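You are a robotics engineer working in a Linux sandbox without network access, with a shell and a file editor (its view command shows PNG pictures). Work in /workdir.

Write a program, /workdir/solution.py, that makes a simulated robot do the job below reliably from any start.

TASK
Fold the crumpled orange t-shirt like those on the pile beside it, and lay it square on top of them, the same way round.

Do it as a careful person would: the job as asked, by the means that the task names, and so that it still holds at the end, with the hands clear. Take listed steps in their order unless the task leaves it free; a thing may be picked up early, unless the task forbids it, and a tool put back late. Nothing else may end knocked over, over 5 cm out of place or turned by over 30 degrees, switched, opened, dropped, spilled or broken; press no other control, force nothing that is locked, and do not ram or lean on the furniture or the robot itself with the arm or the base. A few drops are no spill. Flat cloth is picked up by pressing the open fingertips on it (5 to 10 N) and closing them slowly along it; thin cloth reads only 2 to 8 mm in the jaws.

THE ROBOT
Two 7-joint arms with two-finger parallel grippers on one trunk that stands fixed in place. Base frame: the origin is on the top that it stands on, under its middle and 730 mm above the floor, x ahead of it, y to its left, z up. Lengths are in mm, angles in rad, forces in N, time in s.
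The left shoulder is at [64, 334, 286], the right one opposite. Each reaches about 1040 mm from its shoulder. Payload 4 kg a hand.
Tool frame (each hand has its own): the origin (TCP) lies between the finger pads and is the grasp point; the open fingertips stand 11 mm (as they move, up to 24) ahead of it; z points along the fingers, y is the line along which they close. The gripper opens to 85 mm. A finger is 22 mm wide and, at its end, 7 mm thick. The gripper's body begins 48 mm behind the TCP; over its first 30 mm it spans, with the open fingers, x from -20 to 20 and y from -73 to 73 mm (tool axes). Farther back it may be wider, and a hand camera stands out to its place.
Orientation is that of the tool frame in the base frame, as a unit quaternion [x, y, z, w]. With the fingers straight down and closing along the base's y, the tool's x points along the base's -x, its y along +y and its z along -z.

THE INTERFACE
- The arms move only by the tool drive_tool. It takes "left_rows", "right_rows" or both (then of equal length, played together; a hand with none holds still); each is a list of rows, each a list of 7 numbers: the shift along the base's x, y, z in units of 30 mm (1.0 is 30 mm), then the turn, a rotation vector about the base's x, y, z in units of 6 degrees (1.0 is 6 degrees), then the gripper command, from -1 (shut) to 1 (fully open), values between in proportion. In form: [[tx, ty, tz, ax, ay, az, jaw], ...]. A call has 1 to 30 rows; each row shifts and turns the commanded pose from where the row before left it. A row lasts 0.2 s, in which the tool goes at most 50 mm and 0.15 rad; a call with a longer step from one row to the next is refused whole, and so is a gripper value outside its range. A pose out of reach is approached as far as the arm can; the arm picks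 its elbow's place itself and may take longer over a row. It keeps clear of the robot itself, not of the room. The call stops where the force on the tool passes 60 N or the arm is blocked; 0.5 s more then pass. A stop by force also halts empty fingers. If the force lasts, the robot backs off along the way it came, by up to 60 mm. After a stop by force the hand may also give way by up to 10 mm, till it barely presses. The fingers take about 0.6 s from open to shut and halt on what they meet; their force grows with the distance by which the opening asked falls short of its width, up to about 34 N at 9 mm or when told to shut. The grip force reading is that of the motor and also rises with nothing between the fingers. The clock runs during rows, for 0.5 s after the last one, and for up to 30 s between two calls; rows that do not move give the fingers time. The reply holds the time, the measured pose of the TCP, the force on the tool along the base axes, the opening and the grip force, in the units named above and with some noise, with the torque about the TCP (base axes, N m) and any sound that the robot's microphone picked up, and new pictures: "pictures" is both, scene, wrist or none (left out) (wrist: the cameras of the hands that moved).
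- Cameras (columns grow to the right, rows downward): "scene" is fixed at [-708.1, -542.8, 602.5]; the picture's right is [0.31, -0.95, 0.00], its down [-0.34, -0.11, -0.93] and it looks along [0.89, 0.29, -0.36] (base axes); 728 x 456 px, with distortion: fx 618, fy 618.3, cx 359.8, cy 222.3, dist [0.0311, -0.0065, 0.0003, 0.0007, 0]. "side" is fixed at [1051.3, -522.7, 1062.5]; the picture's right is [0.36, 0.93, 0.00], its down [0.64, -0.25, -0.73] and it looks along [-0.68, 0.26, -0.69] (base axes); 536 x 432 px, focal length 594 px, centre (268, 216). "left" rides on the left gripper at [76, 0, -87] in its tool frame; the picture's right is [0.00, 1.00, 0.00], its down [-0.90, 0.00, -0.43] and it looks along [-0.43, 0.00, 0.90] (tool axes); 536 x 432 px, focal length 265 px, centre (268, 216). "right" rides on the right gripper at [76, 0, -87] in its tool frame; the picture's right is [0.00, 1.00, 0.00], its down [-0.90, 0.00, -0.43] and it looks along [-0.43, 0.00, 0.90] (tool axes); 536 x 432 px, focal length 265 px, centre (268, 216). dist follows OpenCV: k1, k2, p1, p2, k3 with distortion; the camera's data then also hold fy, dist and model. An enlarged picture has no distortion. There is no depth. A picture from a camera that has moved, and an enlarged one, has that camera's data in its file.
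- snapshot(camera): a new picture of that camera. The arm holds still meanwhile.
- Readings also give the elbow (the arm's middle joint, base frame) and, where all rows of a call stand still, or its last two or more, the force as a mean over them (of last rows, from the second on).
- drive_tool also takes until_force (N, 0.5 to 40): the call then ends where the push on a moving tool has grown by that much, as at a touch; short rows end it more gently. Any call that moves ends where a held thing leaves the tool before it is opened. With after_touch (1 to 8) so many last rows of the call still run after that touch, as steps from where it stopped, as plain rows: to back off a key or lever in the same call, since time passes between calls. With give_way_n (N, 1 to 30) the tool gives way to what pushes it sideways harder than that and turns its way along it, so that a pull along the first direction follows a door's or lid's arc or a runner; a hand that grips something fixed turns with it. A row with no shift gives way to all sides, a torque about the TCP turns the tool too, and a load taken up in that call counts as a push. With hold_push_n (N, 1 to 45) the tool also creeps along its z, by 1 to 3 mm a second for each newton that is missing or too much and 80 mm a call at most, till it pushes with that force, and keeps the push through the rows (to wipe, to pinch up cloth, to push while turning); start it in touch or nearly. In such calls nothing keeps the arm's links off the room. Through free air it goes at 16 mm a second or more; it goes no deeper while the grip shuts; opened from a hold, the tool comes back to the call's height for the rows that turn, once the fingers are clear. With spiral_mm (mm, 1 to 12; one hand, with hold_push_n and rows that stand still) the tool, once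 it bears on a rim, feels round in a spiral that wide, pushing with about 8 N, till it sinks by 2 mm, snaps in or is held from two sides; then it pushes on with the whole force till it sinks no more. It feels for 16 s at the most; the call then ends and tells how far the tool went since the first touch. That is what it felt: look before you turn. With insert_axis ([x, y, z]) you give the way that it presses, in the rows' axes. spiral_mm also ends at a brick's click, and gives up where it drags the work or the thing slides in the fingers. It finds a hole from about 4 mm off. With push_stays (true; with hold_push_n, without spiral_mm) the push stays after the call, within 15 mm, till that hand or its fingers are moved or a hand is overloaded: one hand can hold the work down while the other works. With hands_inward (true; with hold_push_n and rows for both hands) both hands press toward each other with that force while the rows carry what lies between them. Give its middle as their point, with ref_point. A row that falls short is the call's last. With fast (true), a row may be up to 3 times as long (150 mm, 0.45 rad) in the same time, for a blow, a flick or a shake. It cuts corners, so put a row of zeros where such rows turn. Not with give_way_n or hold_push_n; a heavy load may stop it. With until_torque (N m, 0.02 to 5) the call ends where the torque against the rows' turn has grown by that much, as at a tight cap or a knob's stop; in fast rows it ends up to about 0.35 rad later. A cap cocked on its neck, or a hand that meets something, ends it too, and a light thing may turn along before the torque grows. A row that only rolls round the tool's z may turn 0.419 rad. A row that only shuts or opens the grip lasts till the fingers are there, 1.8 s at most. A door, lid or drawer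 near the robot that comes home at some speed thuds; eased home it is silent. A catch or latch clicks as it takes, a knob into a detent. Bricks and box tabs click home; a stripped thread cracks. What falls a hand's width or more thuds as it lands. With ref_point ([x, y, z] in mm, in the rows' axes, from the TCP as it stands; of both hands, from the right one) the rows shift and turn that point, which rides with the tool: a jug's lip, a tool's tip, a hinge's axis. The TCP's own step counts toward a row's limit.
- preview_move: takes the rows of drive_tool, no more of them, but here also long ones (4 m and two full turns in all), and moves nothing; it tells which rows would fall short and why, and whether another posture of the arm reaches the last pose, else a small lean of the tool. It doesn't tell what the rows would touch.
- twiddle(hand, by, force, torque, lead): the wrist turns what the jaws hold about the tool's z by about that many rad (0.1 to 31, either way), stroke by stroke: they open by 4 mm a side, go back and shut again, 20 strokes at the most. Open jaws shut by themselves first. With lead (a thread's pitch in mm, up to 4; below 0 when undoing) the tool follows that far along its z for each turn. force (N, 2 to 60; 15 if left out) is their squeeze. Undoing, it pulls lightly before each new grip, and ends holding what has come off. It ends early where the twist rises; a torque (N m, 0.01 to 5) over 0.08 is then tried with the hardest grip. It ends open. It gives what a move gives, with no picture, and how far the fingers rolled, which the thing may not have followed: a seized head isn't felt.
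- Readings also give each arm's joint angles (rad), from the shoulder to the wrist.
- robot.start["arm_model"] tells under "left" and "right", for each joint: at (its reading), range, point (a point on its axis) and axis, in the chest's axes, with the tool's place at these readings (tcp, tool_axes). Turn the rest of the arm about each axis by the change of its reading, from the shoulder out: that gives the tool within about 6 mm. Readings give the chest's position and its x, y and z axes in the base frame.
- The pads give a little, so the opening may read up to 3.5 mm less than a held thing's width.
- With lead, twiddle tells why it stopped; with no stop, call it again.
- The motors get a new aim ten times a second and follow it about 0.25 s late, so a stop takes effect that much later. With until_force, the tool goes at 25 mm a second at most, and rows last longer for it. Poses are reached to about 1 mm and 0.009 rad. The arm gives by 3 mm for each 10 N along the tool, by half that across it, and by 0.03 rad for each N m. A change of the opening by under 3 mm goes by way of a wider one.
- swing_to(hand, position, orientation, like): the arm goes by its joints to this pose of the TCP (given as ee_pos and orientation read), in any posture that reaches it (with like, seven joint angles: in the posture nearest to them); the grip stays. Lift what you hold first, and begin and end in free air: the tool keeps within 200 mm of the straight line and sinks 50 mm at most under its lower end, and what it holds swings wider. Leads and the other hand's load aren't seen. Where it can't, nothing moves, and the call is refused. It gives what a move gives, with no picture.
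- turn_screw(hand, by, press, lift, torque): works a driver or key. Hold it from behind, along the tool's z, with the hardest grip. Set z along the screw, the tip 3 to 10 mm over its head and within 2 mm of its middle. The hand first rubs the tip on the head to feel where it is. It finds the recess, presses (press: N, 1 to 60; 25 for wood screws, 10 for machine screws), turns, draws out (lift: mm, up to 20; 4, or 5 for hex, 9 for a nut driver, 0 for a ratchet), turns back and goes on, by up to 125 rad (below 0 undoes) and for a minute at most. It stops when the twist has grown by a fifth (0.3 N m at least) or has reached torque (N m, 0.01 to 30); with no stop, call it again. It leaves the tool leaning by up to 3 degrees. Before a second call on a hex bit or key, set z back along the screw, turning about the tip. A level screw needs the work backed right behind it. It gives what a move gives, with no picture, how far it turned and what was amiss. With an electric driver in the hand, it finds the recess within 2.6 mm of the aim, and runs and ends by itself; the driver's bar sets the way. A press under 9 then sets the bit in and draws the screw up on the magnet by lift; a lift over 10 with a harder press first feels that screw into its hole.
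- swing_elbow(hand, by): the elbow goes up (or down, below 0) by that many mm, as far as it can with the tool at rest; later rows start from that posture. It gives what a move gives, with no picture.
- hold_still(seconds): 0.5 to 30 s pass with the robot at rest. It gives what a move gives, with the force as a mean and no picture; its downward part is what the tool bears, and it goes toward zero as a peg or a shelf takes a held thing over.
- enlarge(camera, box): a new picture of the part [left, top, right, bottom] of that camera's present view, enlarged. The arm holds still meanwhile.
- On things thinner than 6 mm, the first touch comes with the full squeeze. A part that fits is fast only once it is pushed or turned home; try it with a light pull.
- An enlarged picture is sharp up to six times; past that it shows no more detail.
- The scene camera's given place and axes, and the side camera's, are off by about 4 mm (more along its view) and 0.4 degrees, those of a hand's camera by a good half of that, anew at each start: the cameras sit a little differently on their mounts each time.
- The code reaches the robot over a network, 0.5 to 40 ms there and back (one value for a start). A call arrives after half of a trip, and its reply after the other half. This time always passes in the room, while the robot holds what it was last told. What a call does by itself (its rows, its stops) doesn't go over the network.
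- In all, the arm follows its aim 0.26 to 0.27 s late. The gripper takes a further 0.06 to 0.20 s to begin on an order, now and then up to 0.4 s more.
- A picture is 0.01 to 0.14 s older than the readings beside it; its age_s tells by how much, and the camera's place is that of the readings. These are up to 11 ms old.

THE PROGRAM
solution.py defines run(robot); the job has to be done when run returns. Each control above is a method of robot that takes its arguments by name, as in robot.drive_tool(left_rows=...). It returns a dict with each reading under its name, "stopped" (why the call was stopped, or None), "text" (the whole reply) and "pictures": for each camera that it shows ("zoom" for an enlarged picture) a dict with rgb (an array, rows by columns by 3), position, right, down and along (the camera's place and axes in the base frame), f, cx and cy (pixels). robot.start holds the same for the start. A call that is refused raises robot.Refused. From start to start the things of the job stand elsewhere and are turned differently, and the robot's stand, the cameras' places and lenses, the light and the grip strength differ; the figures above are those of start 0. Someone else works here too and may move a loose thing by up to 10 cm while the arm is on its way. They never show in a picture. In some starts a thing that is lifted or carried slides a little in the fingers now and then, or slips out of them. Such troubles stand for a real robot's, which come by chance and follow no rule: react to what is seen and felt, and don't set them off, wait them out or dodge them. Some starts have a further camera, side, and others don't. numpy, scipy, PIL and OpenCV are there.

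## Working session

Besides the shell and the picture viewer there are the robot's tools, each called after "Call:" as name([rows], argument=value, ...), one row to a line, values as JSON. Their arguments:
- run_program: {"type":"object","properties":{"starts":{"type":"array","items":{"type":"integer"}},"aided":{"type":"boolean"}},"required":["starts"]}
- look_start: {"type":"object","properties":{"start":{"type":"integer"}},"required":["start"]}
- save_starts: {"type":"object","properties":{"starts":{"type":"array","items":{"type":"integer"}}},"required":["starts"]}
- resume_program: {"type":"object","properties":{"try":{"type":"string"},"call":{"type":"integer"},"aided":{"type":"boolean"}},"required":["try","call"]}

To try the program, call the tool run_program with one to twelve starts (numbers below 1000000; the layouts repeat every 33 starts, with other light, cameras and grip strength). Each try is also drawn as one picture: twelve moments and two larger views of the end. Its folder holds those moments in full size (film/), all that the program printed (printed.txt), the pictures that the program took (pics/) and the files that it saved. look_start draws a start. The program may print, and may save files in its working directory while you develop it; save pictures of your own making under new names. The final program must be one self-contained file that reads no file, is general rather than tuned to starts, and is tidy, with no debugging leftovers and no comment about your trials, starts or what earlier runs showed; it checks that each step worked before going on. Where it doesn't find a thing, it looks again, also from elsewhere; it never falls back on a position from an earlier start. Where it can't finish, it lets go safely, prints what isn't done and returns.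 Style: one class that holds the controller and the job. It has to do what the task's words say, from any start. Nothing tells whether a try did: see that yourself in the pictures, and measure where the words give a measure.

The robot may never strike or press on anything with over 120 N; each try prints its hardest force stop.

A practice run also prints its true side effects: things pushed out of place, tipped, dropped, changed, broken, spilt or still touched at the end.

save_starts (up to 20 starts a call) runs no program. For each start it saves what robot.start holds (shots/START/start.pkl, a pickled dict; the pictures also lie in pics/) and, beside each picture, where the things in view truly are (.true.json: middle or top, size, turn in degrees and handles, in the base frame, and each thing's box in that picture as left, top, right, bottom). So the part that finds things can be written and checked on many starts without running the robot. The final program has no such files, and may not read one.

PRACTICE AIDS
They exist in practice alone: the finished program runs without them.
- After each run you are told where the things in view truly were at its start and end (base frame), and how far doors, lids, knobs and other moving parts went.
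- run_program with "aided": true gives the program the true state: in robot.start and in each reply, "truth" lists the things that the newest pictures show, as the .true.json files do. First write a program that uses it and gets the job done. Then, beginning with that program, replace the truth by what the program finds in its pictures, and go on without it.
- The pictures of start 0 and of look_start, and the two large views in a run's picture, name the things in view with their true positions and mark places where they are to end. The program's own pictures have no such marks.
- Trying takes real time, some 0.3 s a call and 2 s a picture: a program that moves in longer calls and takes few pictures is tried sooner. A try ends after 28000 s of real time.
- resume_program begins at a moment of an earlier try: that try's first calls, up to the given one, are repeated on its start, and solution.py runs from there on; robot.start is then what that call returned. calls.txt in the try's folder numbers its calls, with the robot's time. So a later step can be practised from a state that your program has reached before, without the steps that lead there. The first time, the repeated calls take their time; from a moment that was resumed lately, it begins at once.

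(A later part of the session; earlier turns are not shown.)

View /workdir/dev/side0.png

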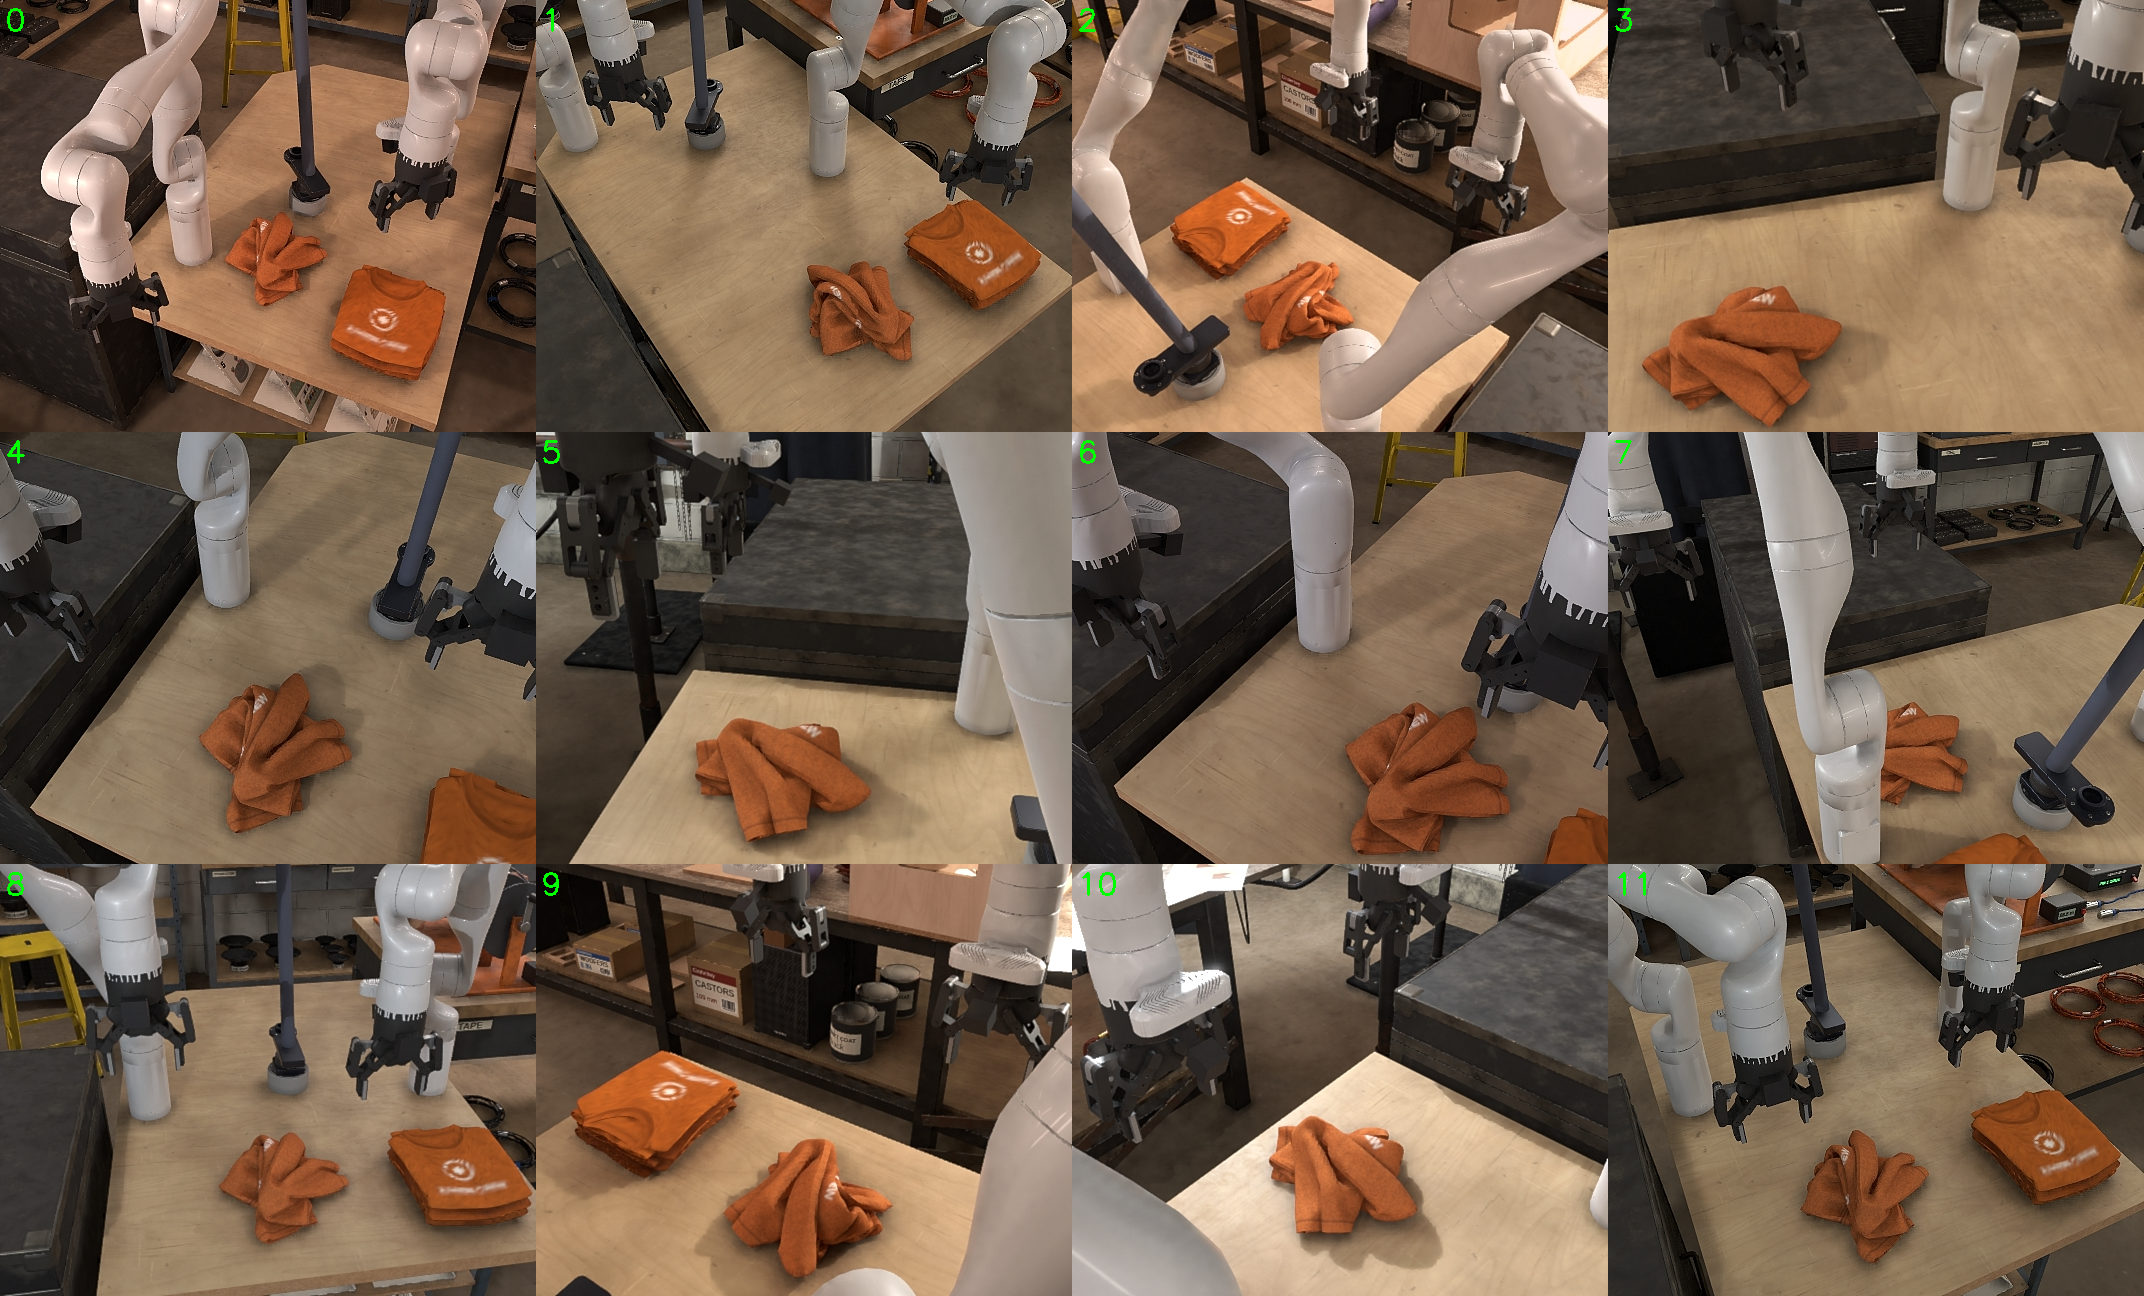

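View /workdir/dev/scene0.png

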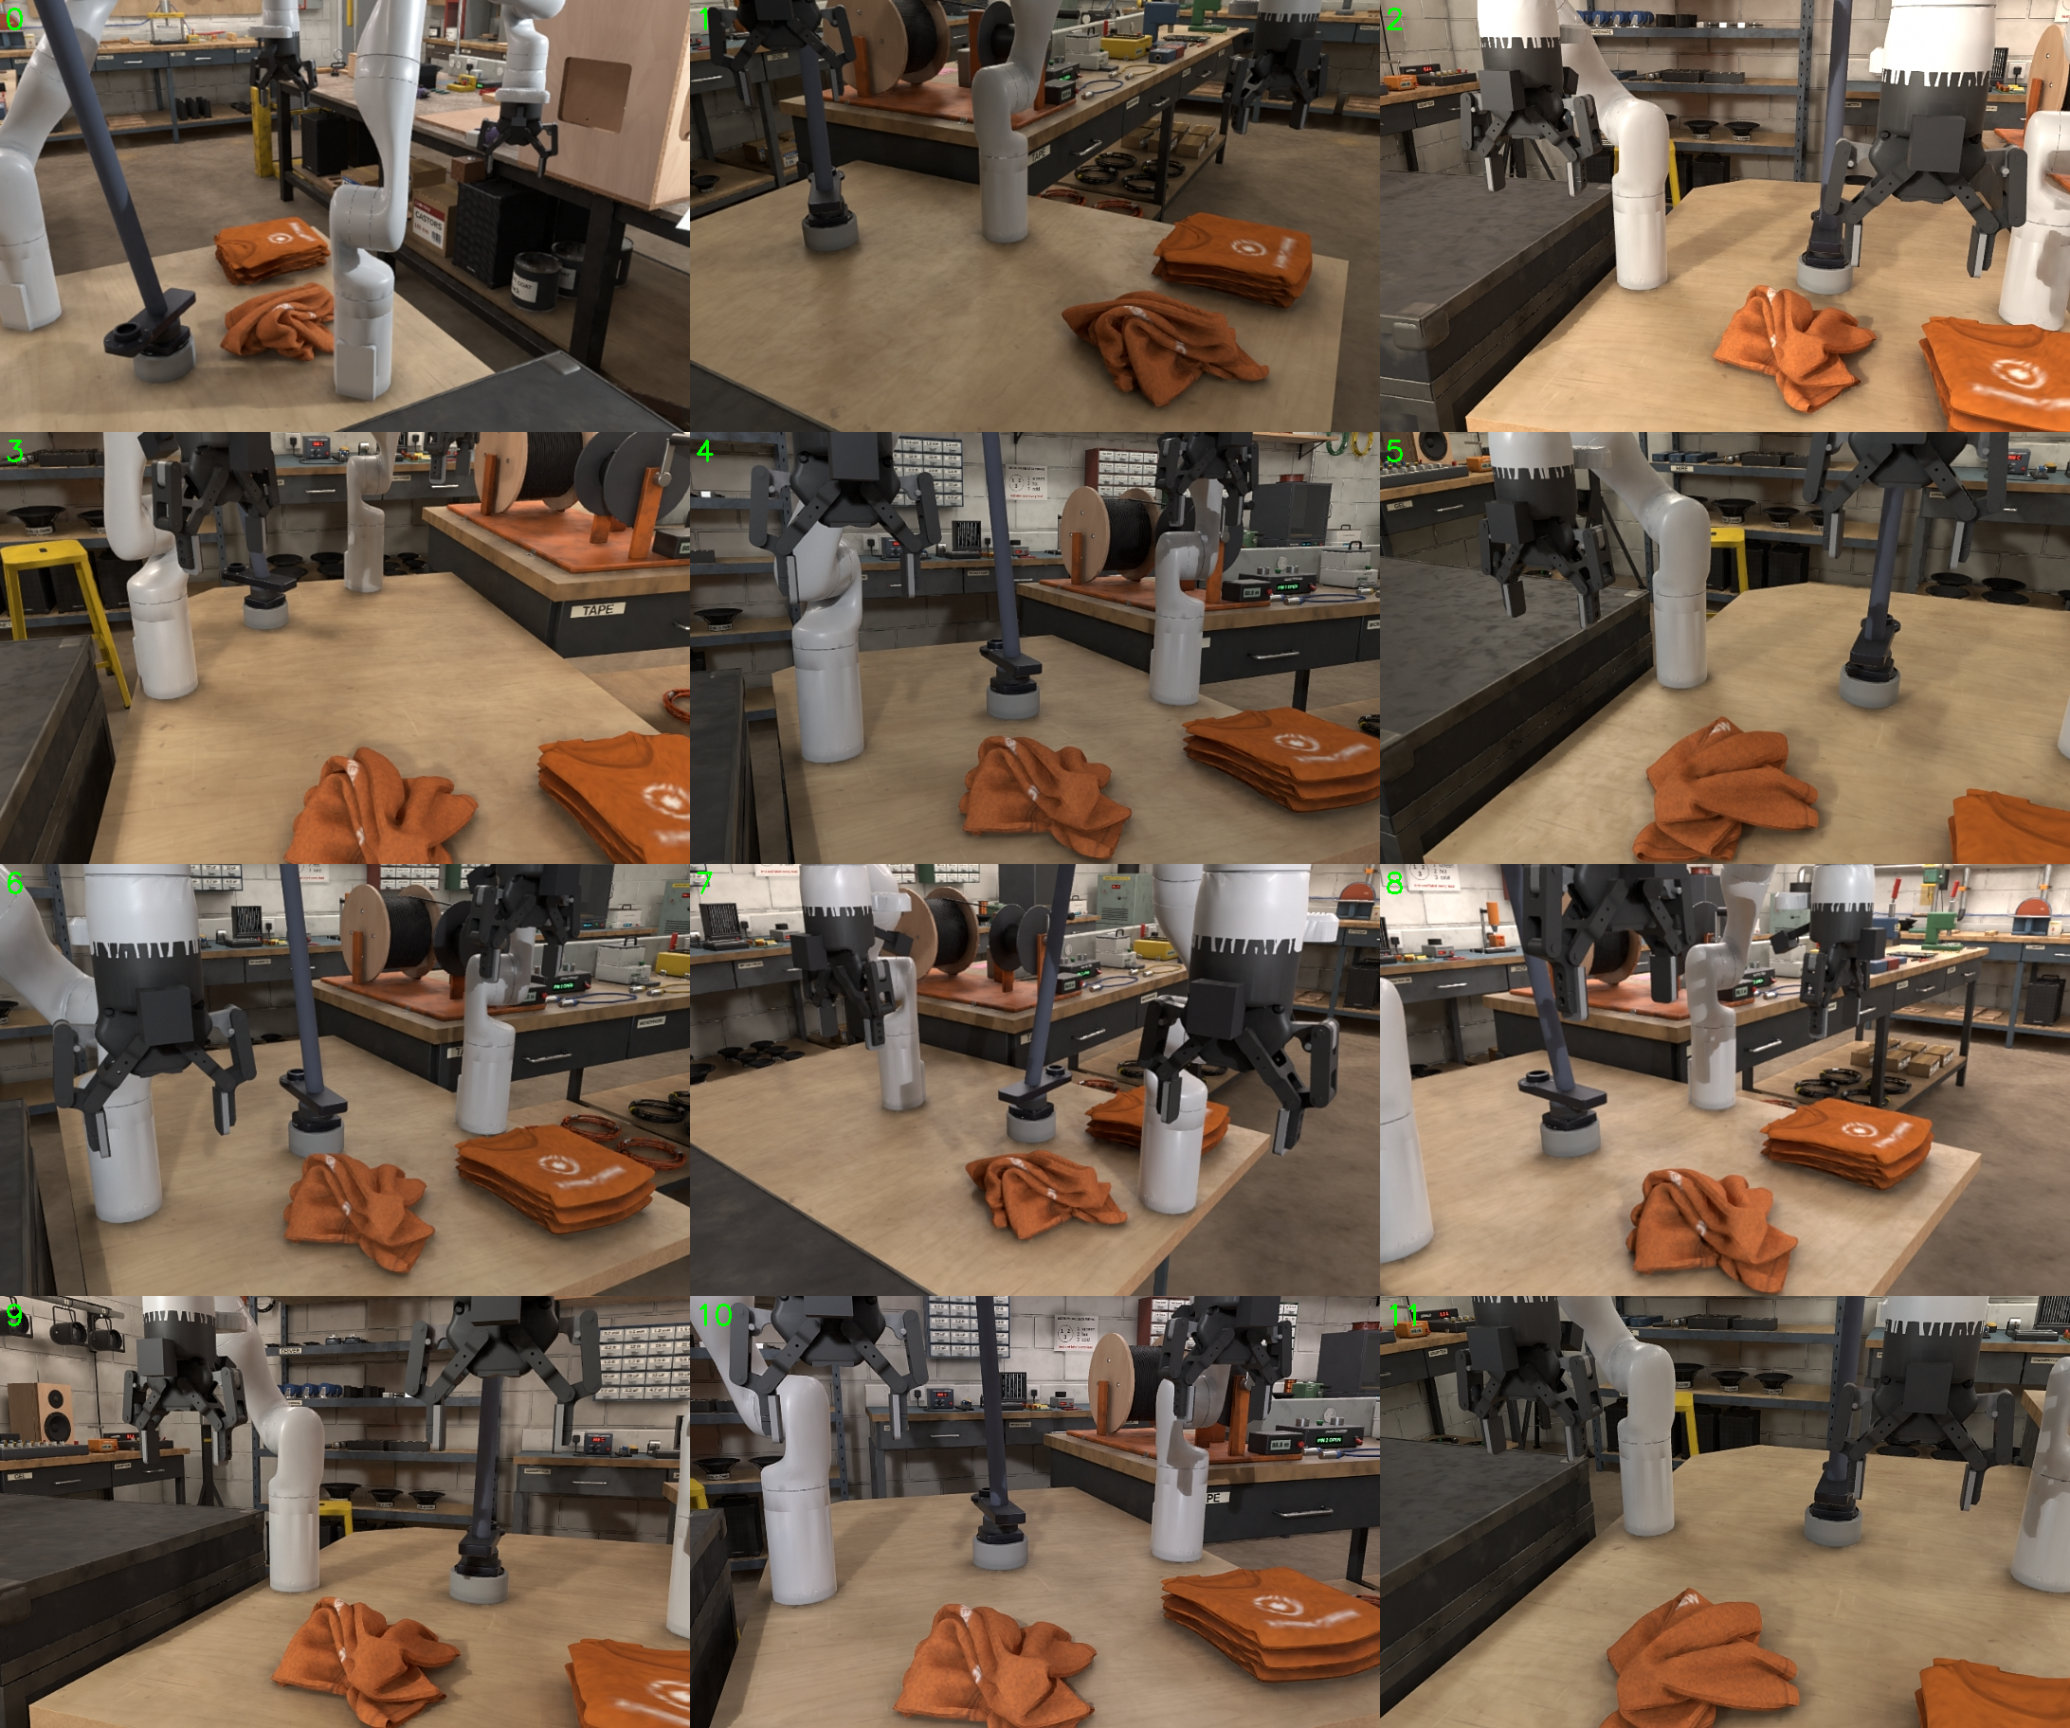

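View /workdir/dev/side1.png

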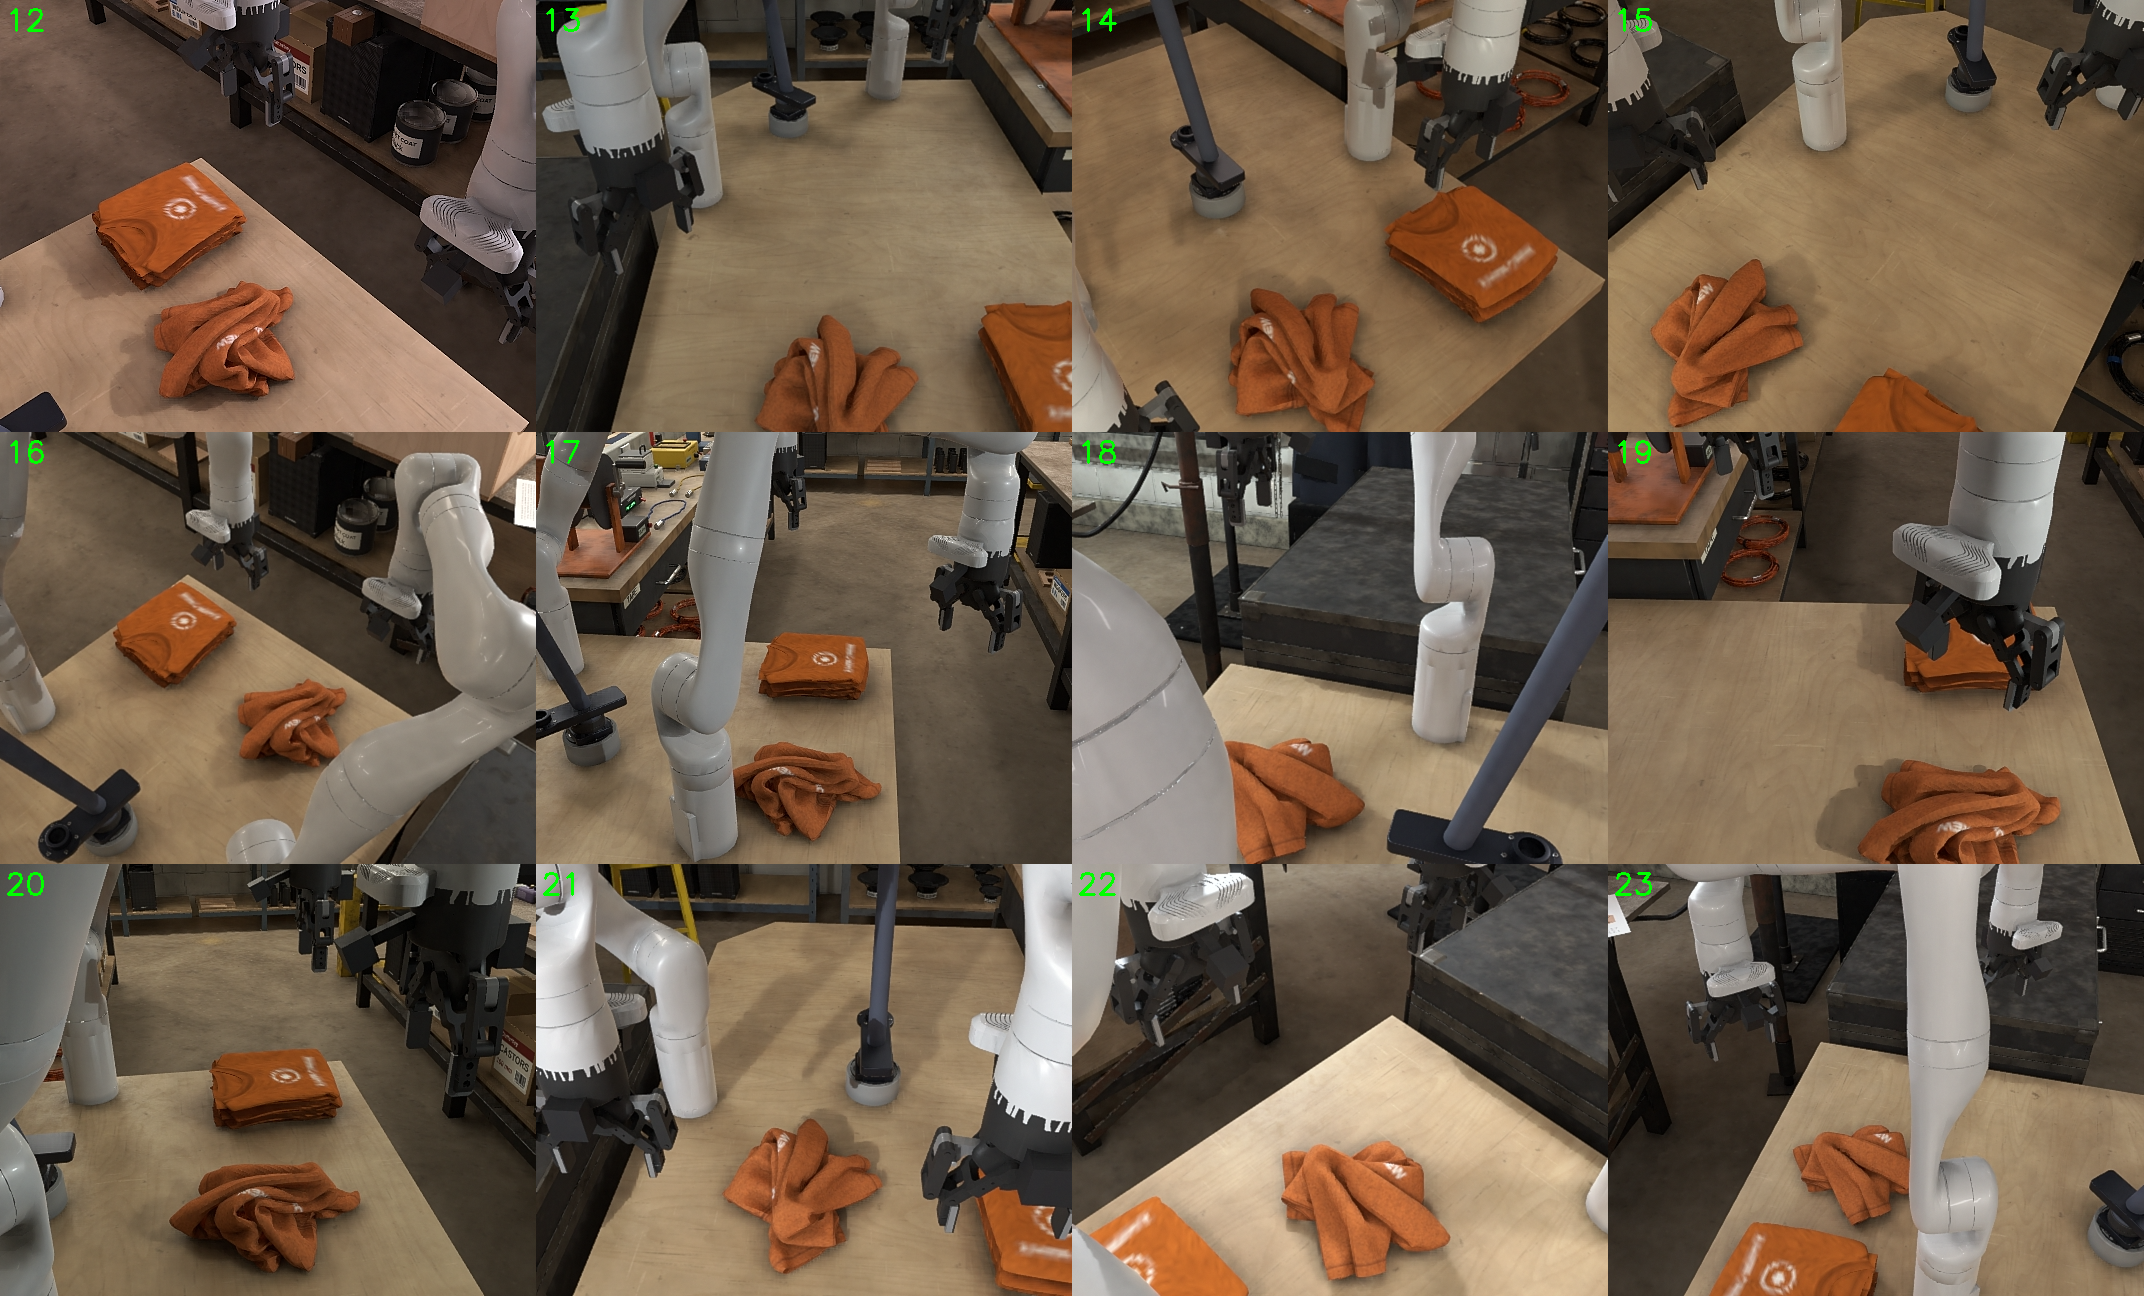

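```bash
cd /workdir; cat > dev/geo.py <<'E'
import numpy as np, cv2
def proj(pic,P):
    P=np.asarray(P,float); d=P-pic['position']
    z=d@pic['along']; x=d@pic['right']/z; y=d@pic['down']/z
    if 'dist' in pic and pic['dist'] is not None:
        k1,k2,p1,p2,k3=pic['dist']; r2=x*x+y*y; s=1+k1*r2+k2*r2*r2+k3*r2**3
        x,y=x*s+2*p1*x*y+p2*(r2+2*x*x), y*s+p1*(r2+2*y*y)+2*p2*x*y
        z=np.where(r2>1.5,-1,z)
    return np.stack([pic['cx']+pic['f']*x,pic['cy']+pic.get('fy',pic['f'])*y],-1),z
def ortho(pic,P):
    uv,z=proj(pic,P); uv[z<=1]=-10
    return cv2.remap(pic['rgb'],uv[...,0].astype(np.float32),uv[...,1].astype(np.float32),cv2.INTER_LINEAR)
E
cat > dev/lay.py <<'E'
import pickle,json,numpy as np,cv2,glob
from geo import *
ims={}
for s in range(33):
    d=pickle.load(open(f'shots/{s}/start.pkl','rb'))
    th=[]
    for f in glob.glob(f'shots/{s}/pics/*.true.json'): th+=json.load(open(f))['things']
    sh=[t for t in th if 'crew' in t['name']][0]
    p=[t for t in th if 'folded' in t['name'] and t['centre'][2]>45]
    if not p: print(s,'nopile', sh['centre']); continue
    p=p[0]; a=np.radians(p['yaw']-90); R=np.array([[np.cos(a),-np.sin(a)],[np.sin(a),np.cos(a)]]); c=np.array(p['centre'][:2])
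    T=lambda q: (np.array(q[:2])-c)@R
    oc=np.array([T(q) for q in sh['own_corners']+[sh['neck']]])-T(sh['centre'])
    print(s,'robot',T([0,0]).round(),'ang',-(p['yaw']-90),'shirt',T(sh['centre']).round(),'rot',np.degrees(np.arctan2(oc[3,1],oc[3,0])).round(), oc.round().tolist())
    X,Y=np.meshgrid(np.arange(300,-1500,-3.),np.arange(400,-1000,-3.),indexing='ij')
    W=np.stack([X,Y],-1)@R.T+c
    P=np.dstack([W,np.zeros_like(X)])
    ims[s]=ortho(d['pictures']['side'],P)
cv2.imwrite('dev/o.png',np.hstack([ims[s] for s in (0,1,8,11)])[:,:,::-1])
E
cd dev; cd ..; PYTHONPATH=dev python3 dev/lay.py
```

```text
Traceback (most recent call last):
  File "/workdir/dev/lay.py", line 1, in <module>
    import pickle,json,numpy as np,cv2,glob
ModuleNotFoundError: No module named 'cv2'
```

View /workdir/dev/o.png

```text
The path /workdir/dev/o.png does not exist. Please provide a valid path.
```

```bash
cd /workdir; echo $PYTHONPATH; python3 dev/lay.py
```

```text
0 robot [-303. -298.] ang 45.0 shirt [ -87. -301.] rot 9.0 [[-31.0, 51.0], [19.0, 32.0], [-31.0, -16.0], [144.0, 24.0], [45.0, -33.0]]
1 robot [-703. -247.] ang -45.0 shirt [ -47. -287.] rot 3.0 [[-25.0, 54.0], [22.0, 30.0], [-33.0, -11.0], [146.0, 8.0], [40.0, -38.0]]
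2 robot [-303. -248.] ang -0.0 shirt [ -56. -281.] rot 8.0 [[-30.0, 52.0], [19.0, 33.0], [-32.0, -13.0], [144.0, 19.0], [42.0, -35.0]]
3 nopile [554.0, -446.0, 26.0]
4 robot [-403. -247.] ang -0.0 shirt [ -58. -357.] rot -2.0 [[-21.0, 56.0], [25.0, 28.0], [-34.0, -8.0], [146.0, -4.0], [37.0, -41.0]]
5 robot [-403. -247.] ang -0.0 shirt [ -44. -374.] rot -23.0 [[1.0, 59.0], [33.0, 17.0], [-35.0, 4.0], [134.0, -57.0], [19.0, -52.0]]
6 robot [-303. -248.] ang -0.0 shirt [ -71. -293.] rot -10.0 [[-12.0, 58.0], [29.0, 24.0], [-34.0, -4.0], [144.0, -26.0], [30.0, -47.0]]
7 nopile [195.0, 169.0, 26.0]
8 robot [-403. -247.] ang -0.0 shirt [ -38. -325.] rot -24.0 [[2.0, 59.0], [33.0, 16.0], [-35.0, 5.0], [133.0, -59.0], [18.0, -52.0]]
9 robot [-403. -247.] ang -0.0 shirt [ -34. -335.] rot 21.0 [[-41.0, 43.0], [12.0, 35.0], [-28.0, -21.0], [136.0, 52.0], [50.0, -24.0]]
10 robot [-403. -247.] ang -0.0 shirt [   9. -362.] rot -6.0 [[-16.0, 57.0], [27.0, 26.0], [-34.0, -6.0], [146.0, -16.0], [34.0, -44.0]]
11 robot [-503. -247.] ang -0.0 shirt [ -59. -351.] rot -23.0 [[1.0, 59.0], [33.0, 17.0], [-35.0, 4.0], [134.0, -57.0], [19.0, -52.0]]
12 robot [-403. -247.] ang -0.0 shirt [ -73. -267.] rot 2.0 [[-25.0, 54.0], [23.0, 30.0], [-33.0, -11.0], [146.0, 6.0], [40.0, -39.0]]
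13 nopile [588.0, -502.0, 26.0]
14 robot [-403. -247.] ang -0.0 shirt [ -26. -340.] rot -10.0 [[-12.0, 58.0], [29.0, 24.0], [-34.0, -4.0], [144.0, -26.0], [30.0, -47.0]]
15 nopile [482.0, -549.0, 26.0]
16 robot [-403. -247.] ang -0.0 shirt [ -11. -359.] rot -15.0 [[-8.0, 59.0], [31.0, 22.0], [-35.0, 0.0], [141.0, -37.0], [26.0, -48.0]]
17 robot [-404. -298.] ang 45.0 shirt [   1. -373.] rot 2.0 [[-25.0, 54.0], [23.0, 29.0], [-33.0, -11.0], [146.0, 5.0], [39.0, -39.0]]
18 robot [-303. -248.] ang -0.0 shirt [ -43. -343.] rot -7.0 [[-14.0, 58.0], [28.0, 26.0], [-34.0, -4.0], [145.0, -19.0], [32.0, -45.0]]
19 robot [-703. -348.] ang 45.0 shirt [ -49. -351.] rot 15.0 [[-35.0, 48.0], [16.0, 35.0], [-30.0, -17.0], [141.0, 37.0], [47.0, -30.0]]
20 robot [-403. -247.] ang -0.0 shirt [ -69. -332.] rot 3.0 [[-25.0, 54.0], [23.0, 30.0], [-33.0, -11.0], [146.0, 8.0], [40.0, -38.0]]
21 robot [-303. -248.] ang -0.0 shirt [ -46. -364.] rot -9.0 [[-13.0, 58.0], [28.0, 24.0], [-34.0, -5.0], [145.0, -23.0], [31.0, -46.0]]
22 robot [-403. -247.] ang -0.0 shirt [ -81. -314.] rot 9.0 [[-31.0, 51.0], [19.0, 32.0], [-32.0, -15.0], [144.0, 23.0], [43.0, -34.0]]
23 robot [-503. -247.] ang -45.0 shirt [ -34. -286.] rot -8.0 [[-14.0, 58.0], [28.0, 25.0], [-35.0, -5.0], [144.0, -21.0], [31.0, -45.0]]
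24 robot [-253. -297.] ang 45.0 shirt [ -77. -301.] rot 15.0 [[-36.0, 47.0], [15.0, 35.0], [-30.0, -18.0], [141.0, 39.0], [47.0, -29.0]]
25 robot [-303. -248.] ang -0.0 shirt [ -20. -345.] rot -1.0 [[-22.0, 56.0], [24.0, 29.0], [-34.0, -8.0], [146.0, -2.0], [37.0, -41.0]]
26 robot [-303. -248.] ang -0.0 shirt [ -47. -340.] rot 13.0 [[-35.0, 48.0], [17.0, 33.0], [-30.0, -17.0], [142.0, 34.0], [46.0, -31.0]]
27 robot [-353. -298.] ang 45.0 shirt [  -8. -334.] rot 8.0 [[-29.0, 52.0], [21.0, 32.0], [-31.0, -14.0], [145.0, 21.0], [43.0, -35.0]]
28 robot [-403. -247.] ang -0.0 shirt [ -85. -340.] rot -8.0 [[-14.0, 58.0], [28.0, 25.0], [-34.0, -4.0], [145.0, -20.0], [32.0, -45.0]]
29 robot [-603. -347.] ang 45.0 shirt [ -16. -339.] rot -23.0 [[1.0, 60.0], [33.0, 18.0], [-35.0, 5.0], [134.0, -57.0], [19.0, -52.0]]
30 robot [-303. -248.] ang -0.0 shirt [ -79. -325.] rot 17.0 [[-38.0, 46.0], [14.0, 35.0], [-30.0, -19.0], [139.0, 43.0], [48.0, -27.0]]
31 robot [-403. -247.] ang -0.0 shirt [  -4. -370.] rot 11.0 [[-33.0, 49.0], [18.0, 33.0], [-31.0, -16.0], [143.0, 29.0], [45.0, -32.0]]
32 robot [-403. -247.] ang -0.0 shirt [ -38. -359.] rot 9.0 [[-31.0, 51.0], [19.0, 32.0], [-32.0, -14.0], [144.0, 22.0], [43.0, -34.0]]
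```

View /workdir/dev/o.png

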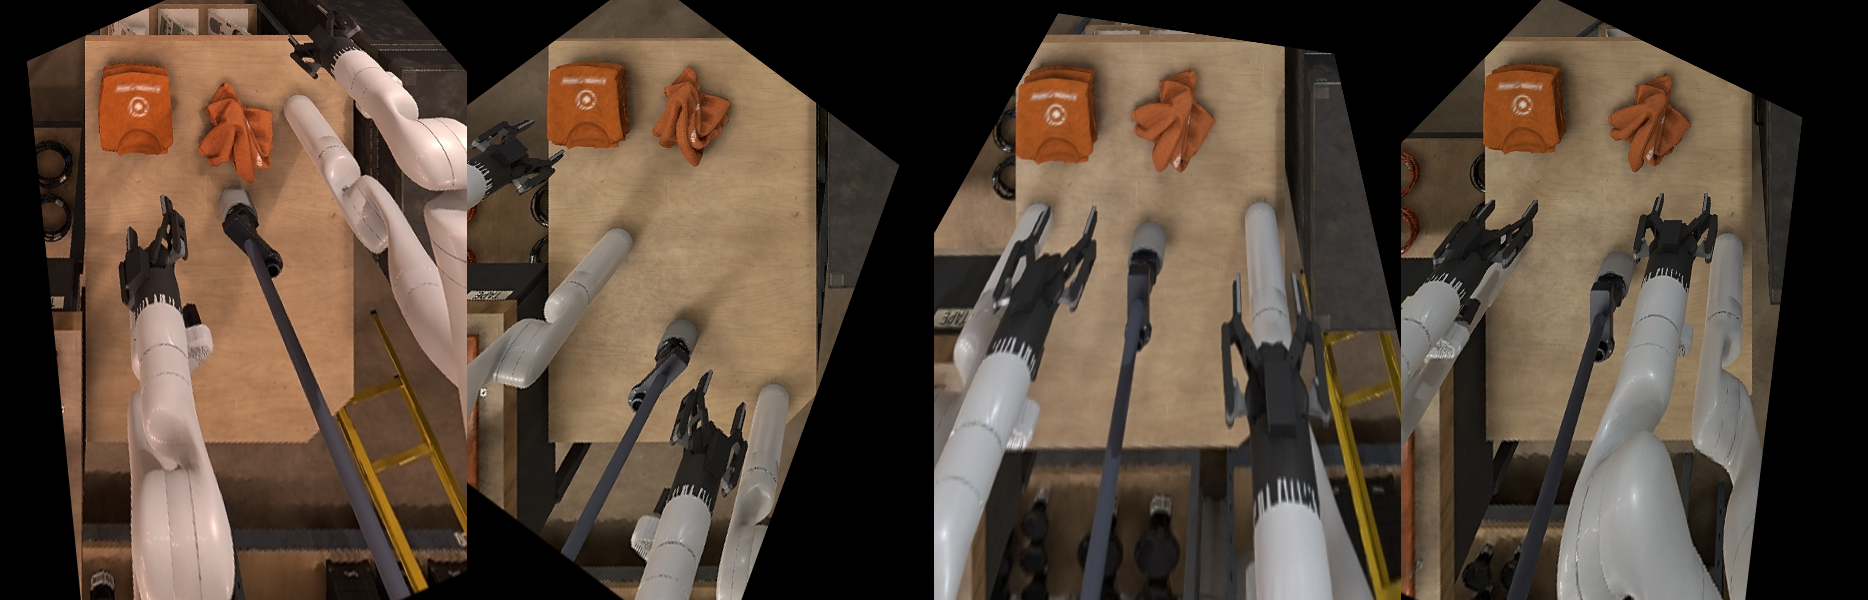

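```bash
cd /workdir; cat > dev/lib0.py <<'E'
import time, pickle, json
import numpy as np, cv2
from scipy.spatial.transform import Rotation as Rot

def down(yaw=0.0, pitch=0.0):
    """fingers down; yaw turns about z; pitch>0 leans the fingers back toward the camera side"""
    return Rot.from_euler('z', yaw, degrees=True) * Rot.from_euler('y', pitch, degrees=True) * Rot.from_quat([0, 1, 0, 0])

class Dev:
    def __init__(s, robot):
        s.r = robot; s.last = robot.start; s.t0 = time.time(); s.n = 0
        s.jaw = {h: (1.0 if robot.start[h + '_width'] > 60 else -1.0) for h in ('left', 'right')}
    def pos(s, h): return np.array(s.last[h + '_ee_pos'], float)
    def rot(s, h): return Rot.from_quat(s.last[h + '_orientation'])
    def log(s, tag):
        L = s.last
        print(f"[{time.time()-s.t0:6.1f} real, t={L['t']}] {tag} stop={L.get('stopped')}", *[f"{h[0]}: {L.get(h+'_ee_pos')} F{L.get(h+'_wrist_force')} w{L.get(h+'_width')} g{L.get(h+'_grasp_force')}" for h in ('left', 'right')], flush=True)
    def truth(s):
        for t in s.last.get('truth', []):
            if 'crew' in t['name']: print('   TRUTH', t); return t
    def drive(s, **k):
        s.last = s.r.drive_tool(**k); return s.last
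    def move(s, step=45., turn=0.13, pictures=None, jaw=None, **goal):
        extra = {k: goal.pop(k) for k in list(goal) if k not in ('left', 'right')}
        D = {}
        for h, g in goal.items():
            p, R = g if isinstance(g, tuple) else (g, None)
            dp = np.zeros(3) if p is None else np.array(p, float) - s.pos(h)
            dr = np.zeros(3) if R is None else (R * s.rot(h).inv()).as_rotvec()
            D[h] = dp, dr
            if jaw is not None: s.jaw[h] = jaw
        n = max(1, *[int(np.ceil(max(np.linalg.norm(a) / step, np.linalg.norm(b) / turn))) for a, b in D.values()])
        left = n
        while left > 0:
            m = min(30, left); left -= m
            k = {h + '_rows': [list(a / n / 30) + list(np.degrees(b) / n / 6) + [s.jaw[h]]] * m for h, (a, b) in D.items()}
            if pictures and left == 0: k['pictures'] = pictures
            s.drive(**k, **extra)
            if s.last['stopped']: break
        s.log('move')
    def grip(s, h, j, n=1, **extra):
        js = np.linspace(s.jaw[h], j, n + 1)[1:]; s.jaw[h] = j
        s.drive(**{h + '_rows': [[0] * 6 + [float(x)] for x in js]}, **extra); s.log('grip')
    def snap(s, cam):
        r = s.r.snapshot(camera=cam); s.last = {**s.last, **r}; s.log('snap ' + cam); return r['pictures'][cam]
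E
cat > dev/e1.py <<'E'
def run(robot):
    d = Dev(robot); t = d.truth(); c = np.array(t['centre'])
    d.move(right=([c[0]+30, c[1], 300], down(0, 25)), left=([530, 250, 280], down(0, 25)), pictures='wrist')
    print(d.last['text']); print(d.last.keys())
    d.move(right=([c[0], c[1], 120], down()), left=([300, 350, 350], down()))
    d.move(right=[c[0], c[1], 30], step=10, until_force=5)
    d.grip('right', -1, 6)
    d.move(right=[c[0], c[1], 600], step=30, pictures='both')
    d.truth()
    d.snap('side')
    d.move(left=([c[0], c[1]+330, 330], down(-90, -60)), pictures='wrist')
    print(d.last['text'])
    d.r.hold_still(seconds=3); d.snap('left'); d.truth()
E
cat dev/lib0.py dev/e1.py > solution.py
```

```text
(no output)
```

Call:
run_program(starts=[11], aided=true)

```text
start 11: the program ran to its end; ended at 28 s after 9 calls; force stops 0; side effects: crew tee is still touched; picture: runs/003_start11/film.png
truly, at the start (base frame, mm): orange junior crew t-shirt middle [444.0, -104.0, 26.0], its own corners (two of the hem, then the upper outer ends) [[445.0, -45.0, 6.0], [477.0, -87.0, 2.0], [409.0, -100.0, 1.0], [578.0, -161.0, 7.0]], the middle of its top edge [463.0, -156.0, 2.0], 20% lying open; folded orange t-shirt middle [503.0, 247.0, 52.0], turned 90.0 degrees; folded orange t-shirt middle [503.0, 246.0, 31.0], turned 91.0 degrees; folded orange t-shirt middle [500.0, 254.0, 10.0], turned 89.0 degrees
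truly, at the end (base frame, mm): orange junior crew t-shirt middle [438.0, -108.0, 482.0], its own corners (two of the hem, then the upper outer ends) [[430.0, -94.0, 449.0], [472.0, -107.0, 473.0], [355.0, -124.0, 357.0], [544.0, -155.0, 436.0]], the middle of its top edge [466.0, -125.0, 459.0], 13% lying open; folded orange t-shirt middle [503.0, 247.0, 52.0], turned 90.0 degrees; folded orange t-shirt middle [503.0, 246.0, 31.0], turned 91.0 degrees; folded orange t-shirt middle [500.0, 254.0, 10.0], turned 89.0 degrees
6.3, 349.2] F[-0.5, 0.9, 0.5] w85.2 g0.0 r: [445.3, -103.8, 29.1] F[1.4, -0.4, 1.6] w85.3 g0.6
[ 232.3 real, t=14.1] grip stop=None l: [295.9, 346.3, 349.3] F[-0.7, -0.1, 0.2] w85.2 g0.0 r: [446.3, -101.4, 33.6] F[-0.6, 1.0, 8.4] w12.9 g42.0
[ 479.7 real, t=19.8] move stop=None l: [295.9, 346.3, 349.2] F[0.1, 0.3, 0.4] w85.2 g0.1 r: [443.1, -106.6, 512.6] F[-0.3, -0.7, -0.4] w12.1 g42.1
   TRUTH {'name': 'orange junior crew t-shirt', 'centre': [438.0, -108.0, 482.0], 'corners': [[544.0, -156.0, 437.0], [544.0, -67.0, 475.0], [341.0, -36.0, 501.0], [361.0, -163.0, 423.0]], 'top_z': 561.0, 'own_corners': [[430.0, -94.0, 449.0], [472.0, -107.0, 474.0], [355.0, -122.0, 357.0], [544.0, -156.0, 437.0]], 'lies_open': 0.13, 'neck': [465.0, -125.0, 459.0]}
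[ 482.7 real, t=19.8] snap side stop=None l: [295.9, 346.3, 349.2] F[0.1, 0.3, 0.4] w85.2 g0.1 r: [443.1, -106.6, 512.6] F[-0.3, -0.7, -0.4] w12.1 g42.1
[ 648.1 real, t=24.2] move stop=None l: [434.2, 234.0, 331.1] F[0.0, -0.7, 0.3] w85.2 g0.1 r: [443.2, -106.8, 512.5] F[-0.1, -0.2, -0.7] w12.1 g41.8
t: 24.2
left_ee_pos: [434.2, 234.0, 331.1]
left_orientation: [0.58, 0.661, -0.337, 0.336]
left_wrist_force: [0.0, -0.7, 0.3]
left_moment: [-0.02, -0.01, -0.03]
left_width: 85.2
left_grasp_force: 0.1
left_joint angles: [-0.433, 1.81, -3.051, 1.859, 1.216, 2.049, 3.06]
left_elbow: [424.0, 518.5, 186.8]
left hand out of reach, approached as far as the arm can: row 15 (row 15: joint 3, 6, 7 at its end (1 is at the shoulder); short by 14.0 mm and 0.122 rad)
right_ee_pos: [443.2, -106.8, 512.5]
right_orientation: [0.001, 1.0, 0.0, 0.007]
right_wrist_force: [-0.1, -0.2, -0.7]
right_moment: [0.07, 0.01, -0.03]
right_width: 12.1
right_grasp_force: 41.8
right_joint angles: [0.48, 0.401, -0.11, 0.679, 0.058, 2.051, 2.587]
right_elbow: [206.8, -257.5, 671.5]
left joints allow a turn about the tool's z of: [0.0, -6.283]
chest position: [0.1, -0.1, 285.7]
chest axes: [[1.0, 0.0, 0.0], [0.0, 1.0, 0.0], [0.0, 0.0, 1.0]]
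[ 756.0 real, t=24.2] snap left stop=None l: [434.2, 234.0, 331.1] F[0.0, -0.7, 0.3] w85.2 g0.1 r: [443.2, -106.8, 512.5] F[-0.1, -0.2, -0.7] w12.1 g41.8
   TRUTH {'name': 'orange junior crew t-shirt', 'centre': [438.0, -108.0, 482.0], 'corners': [[544.0, -155.0, 436.0], [544.0, -66.0, 475.0], [341.0, -36.0, 501.0], [361.0, -164.0, 423.0]], 'top_z': 561.0, 'own_corners': [[430.0, -94.0, 449.0], [472.0, -107.0, 473.0], [355.0, -124.0, 357.0], [544.0, -155.0, 436.0]], 'lies_open': 0.13, 'neck': [466.0, -125.0, 459.0]}
```

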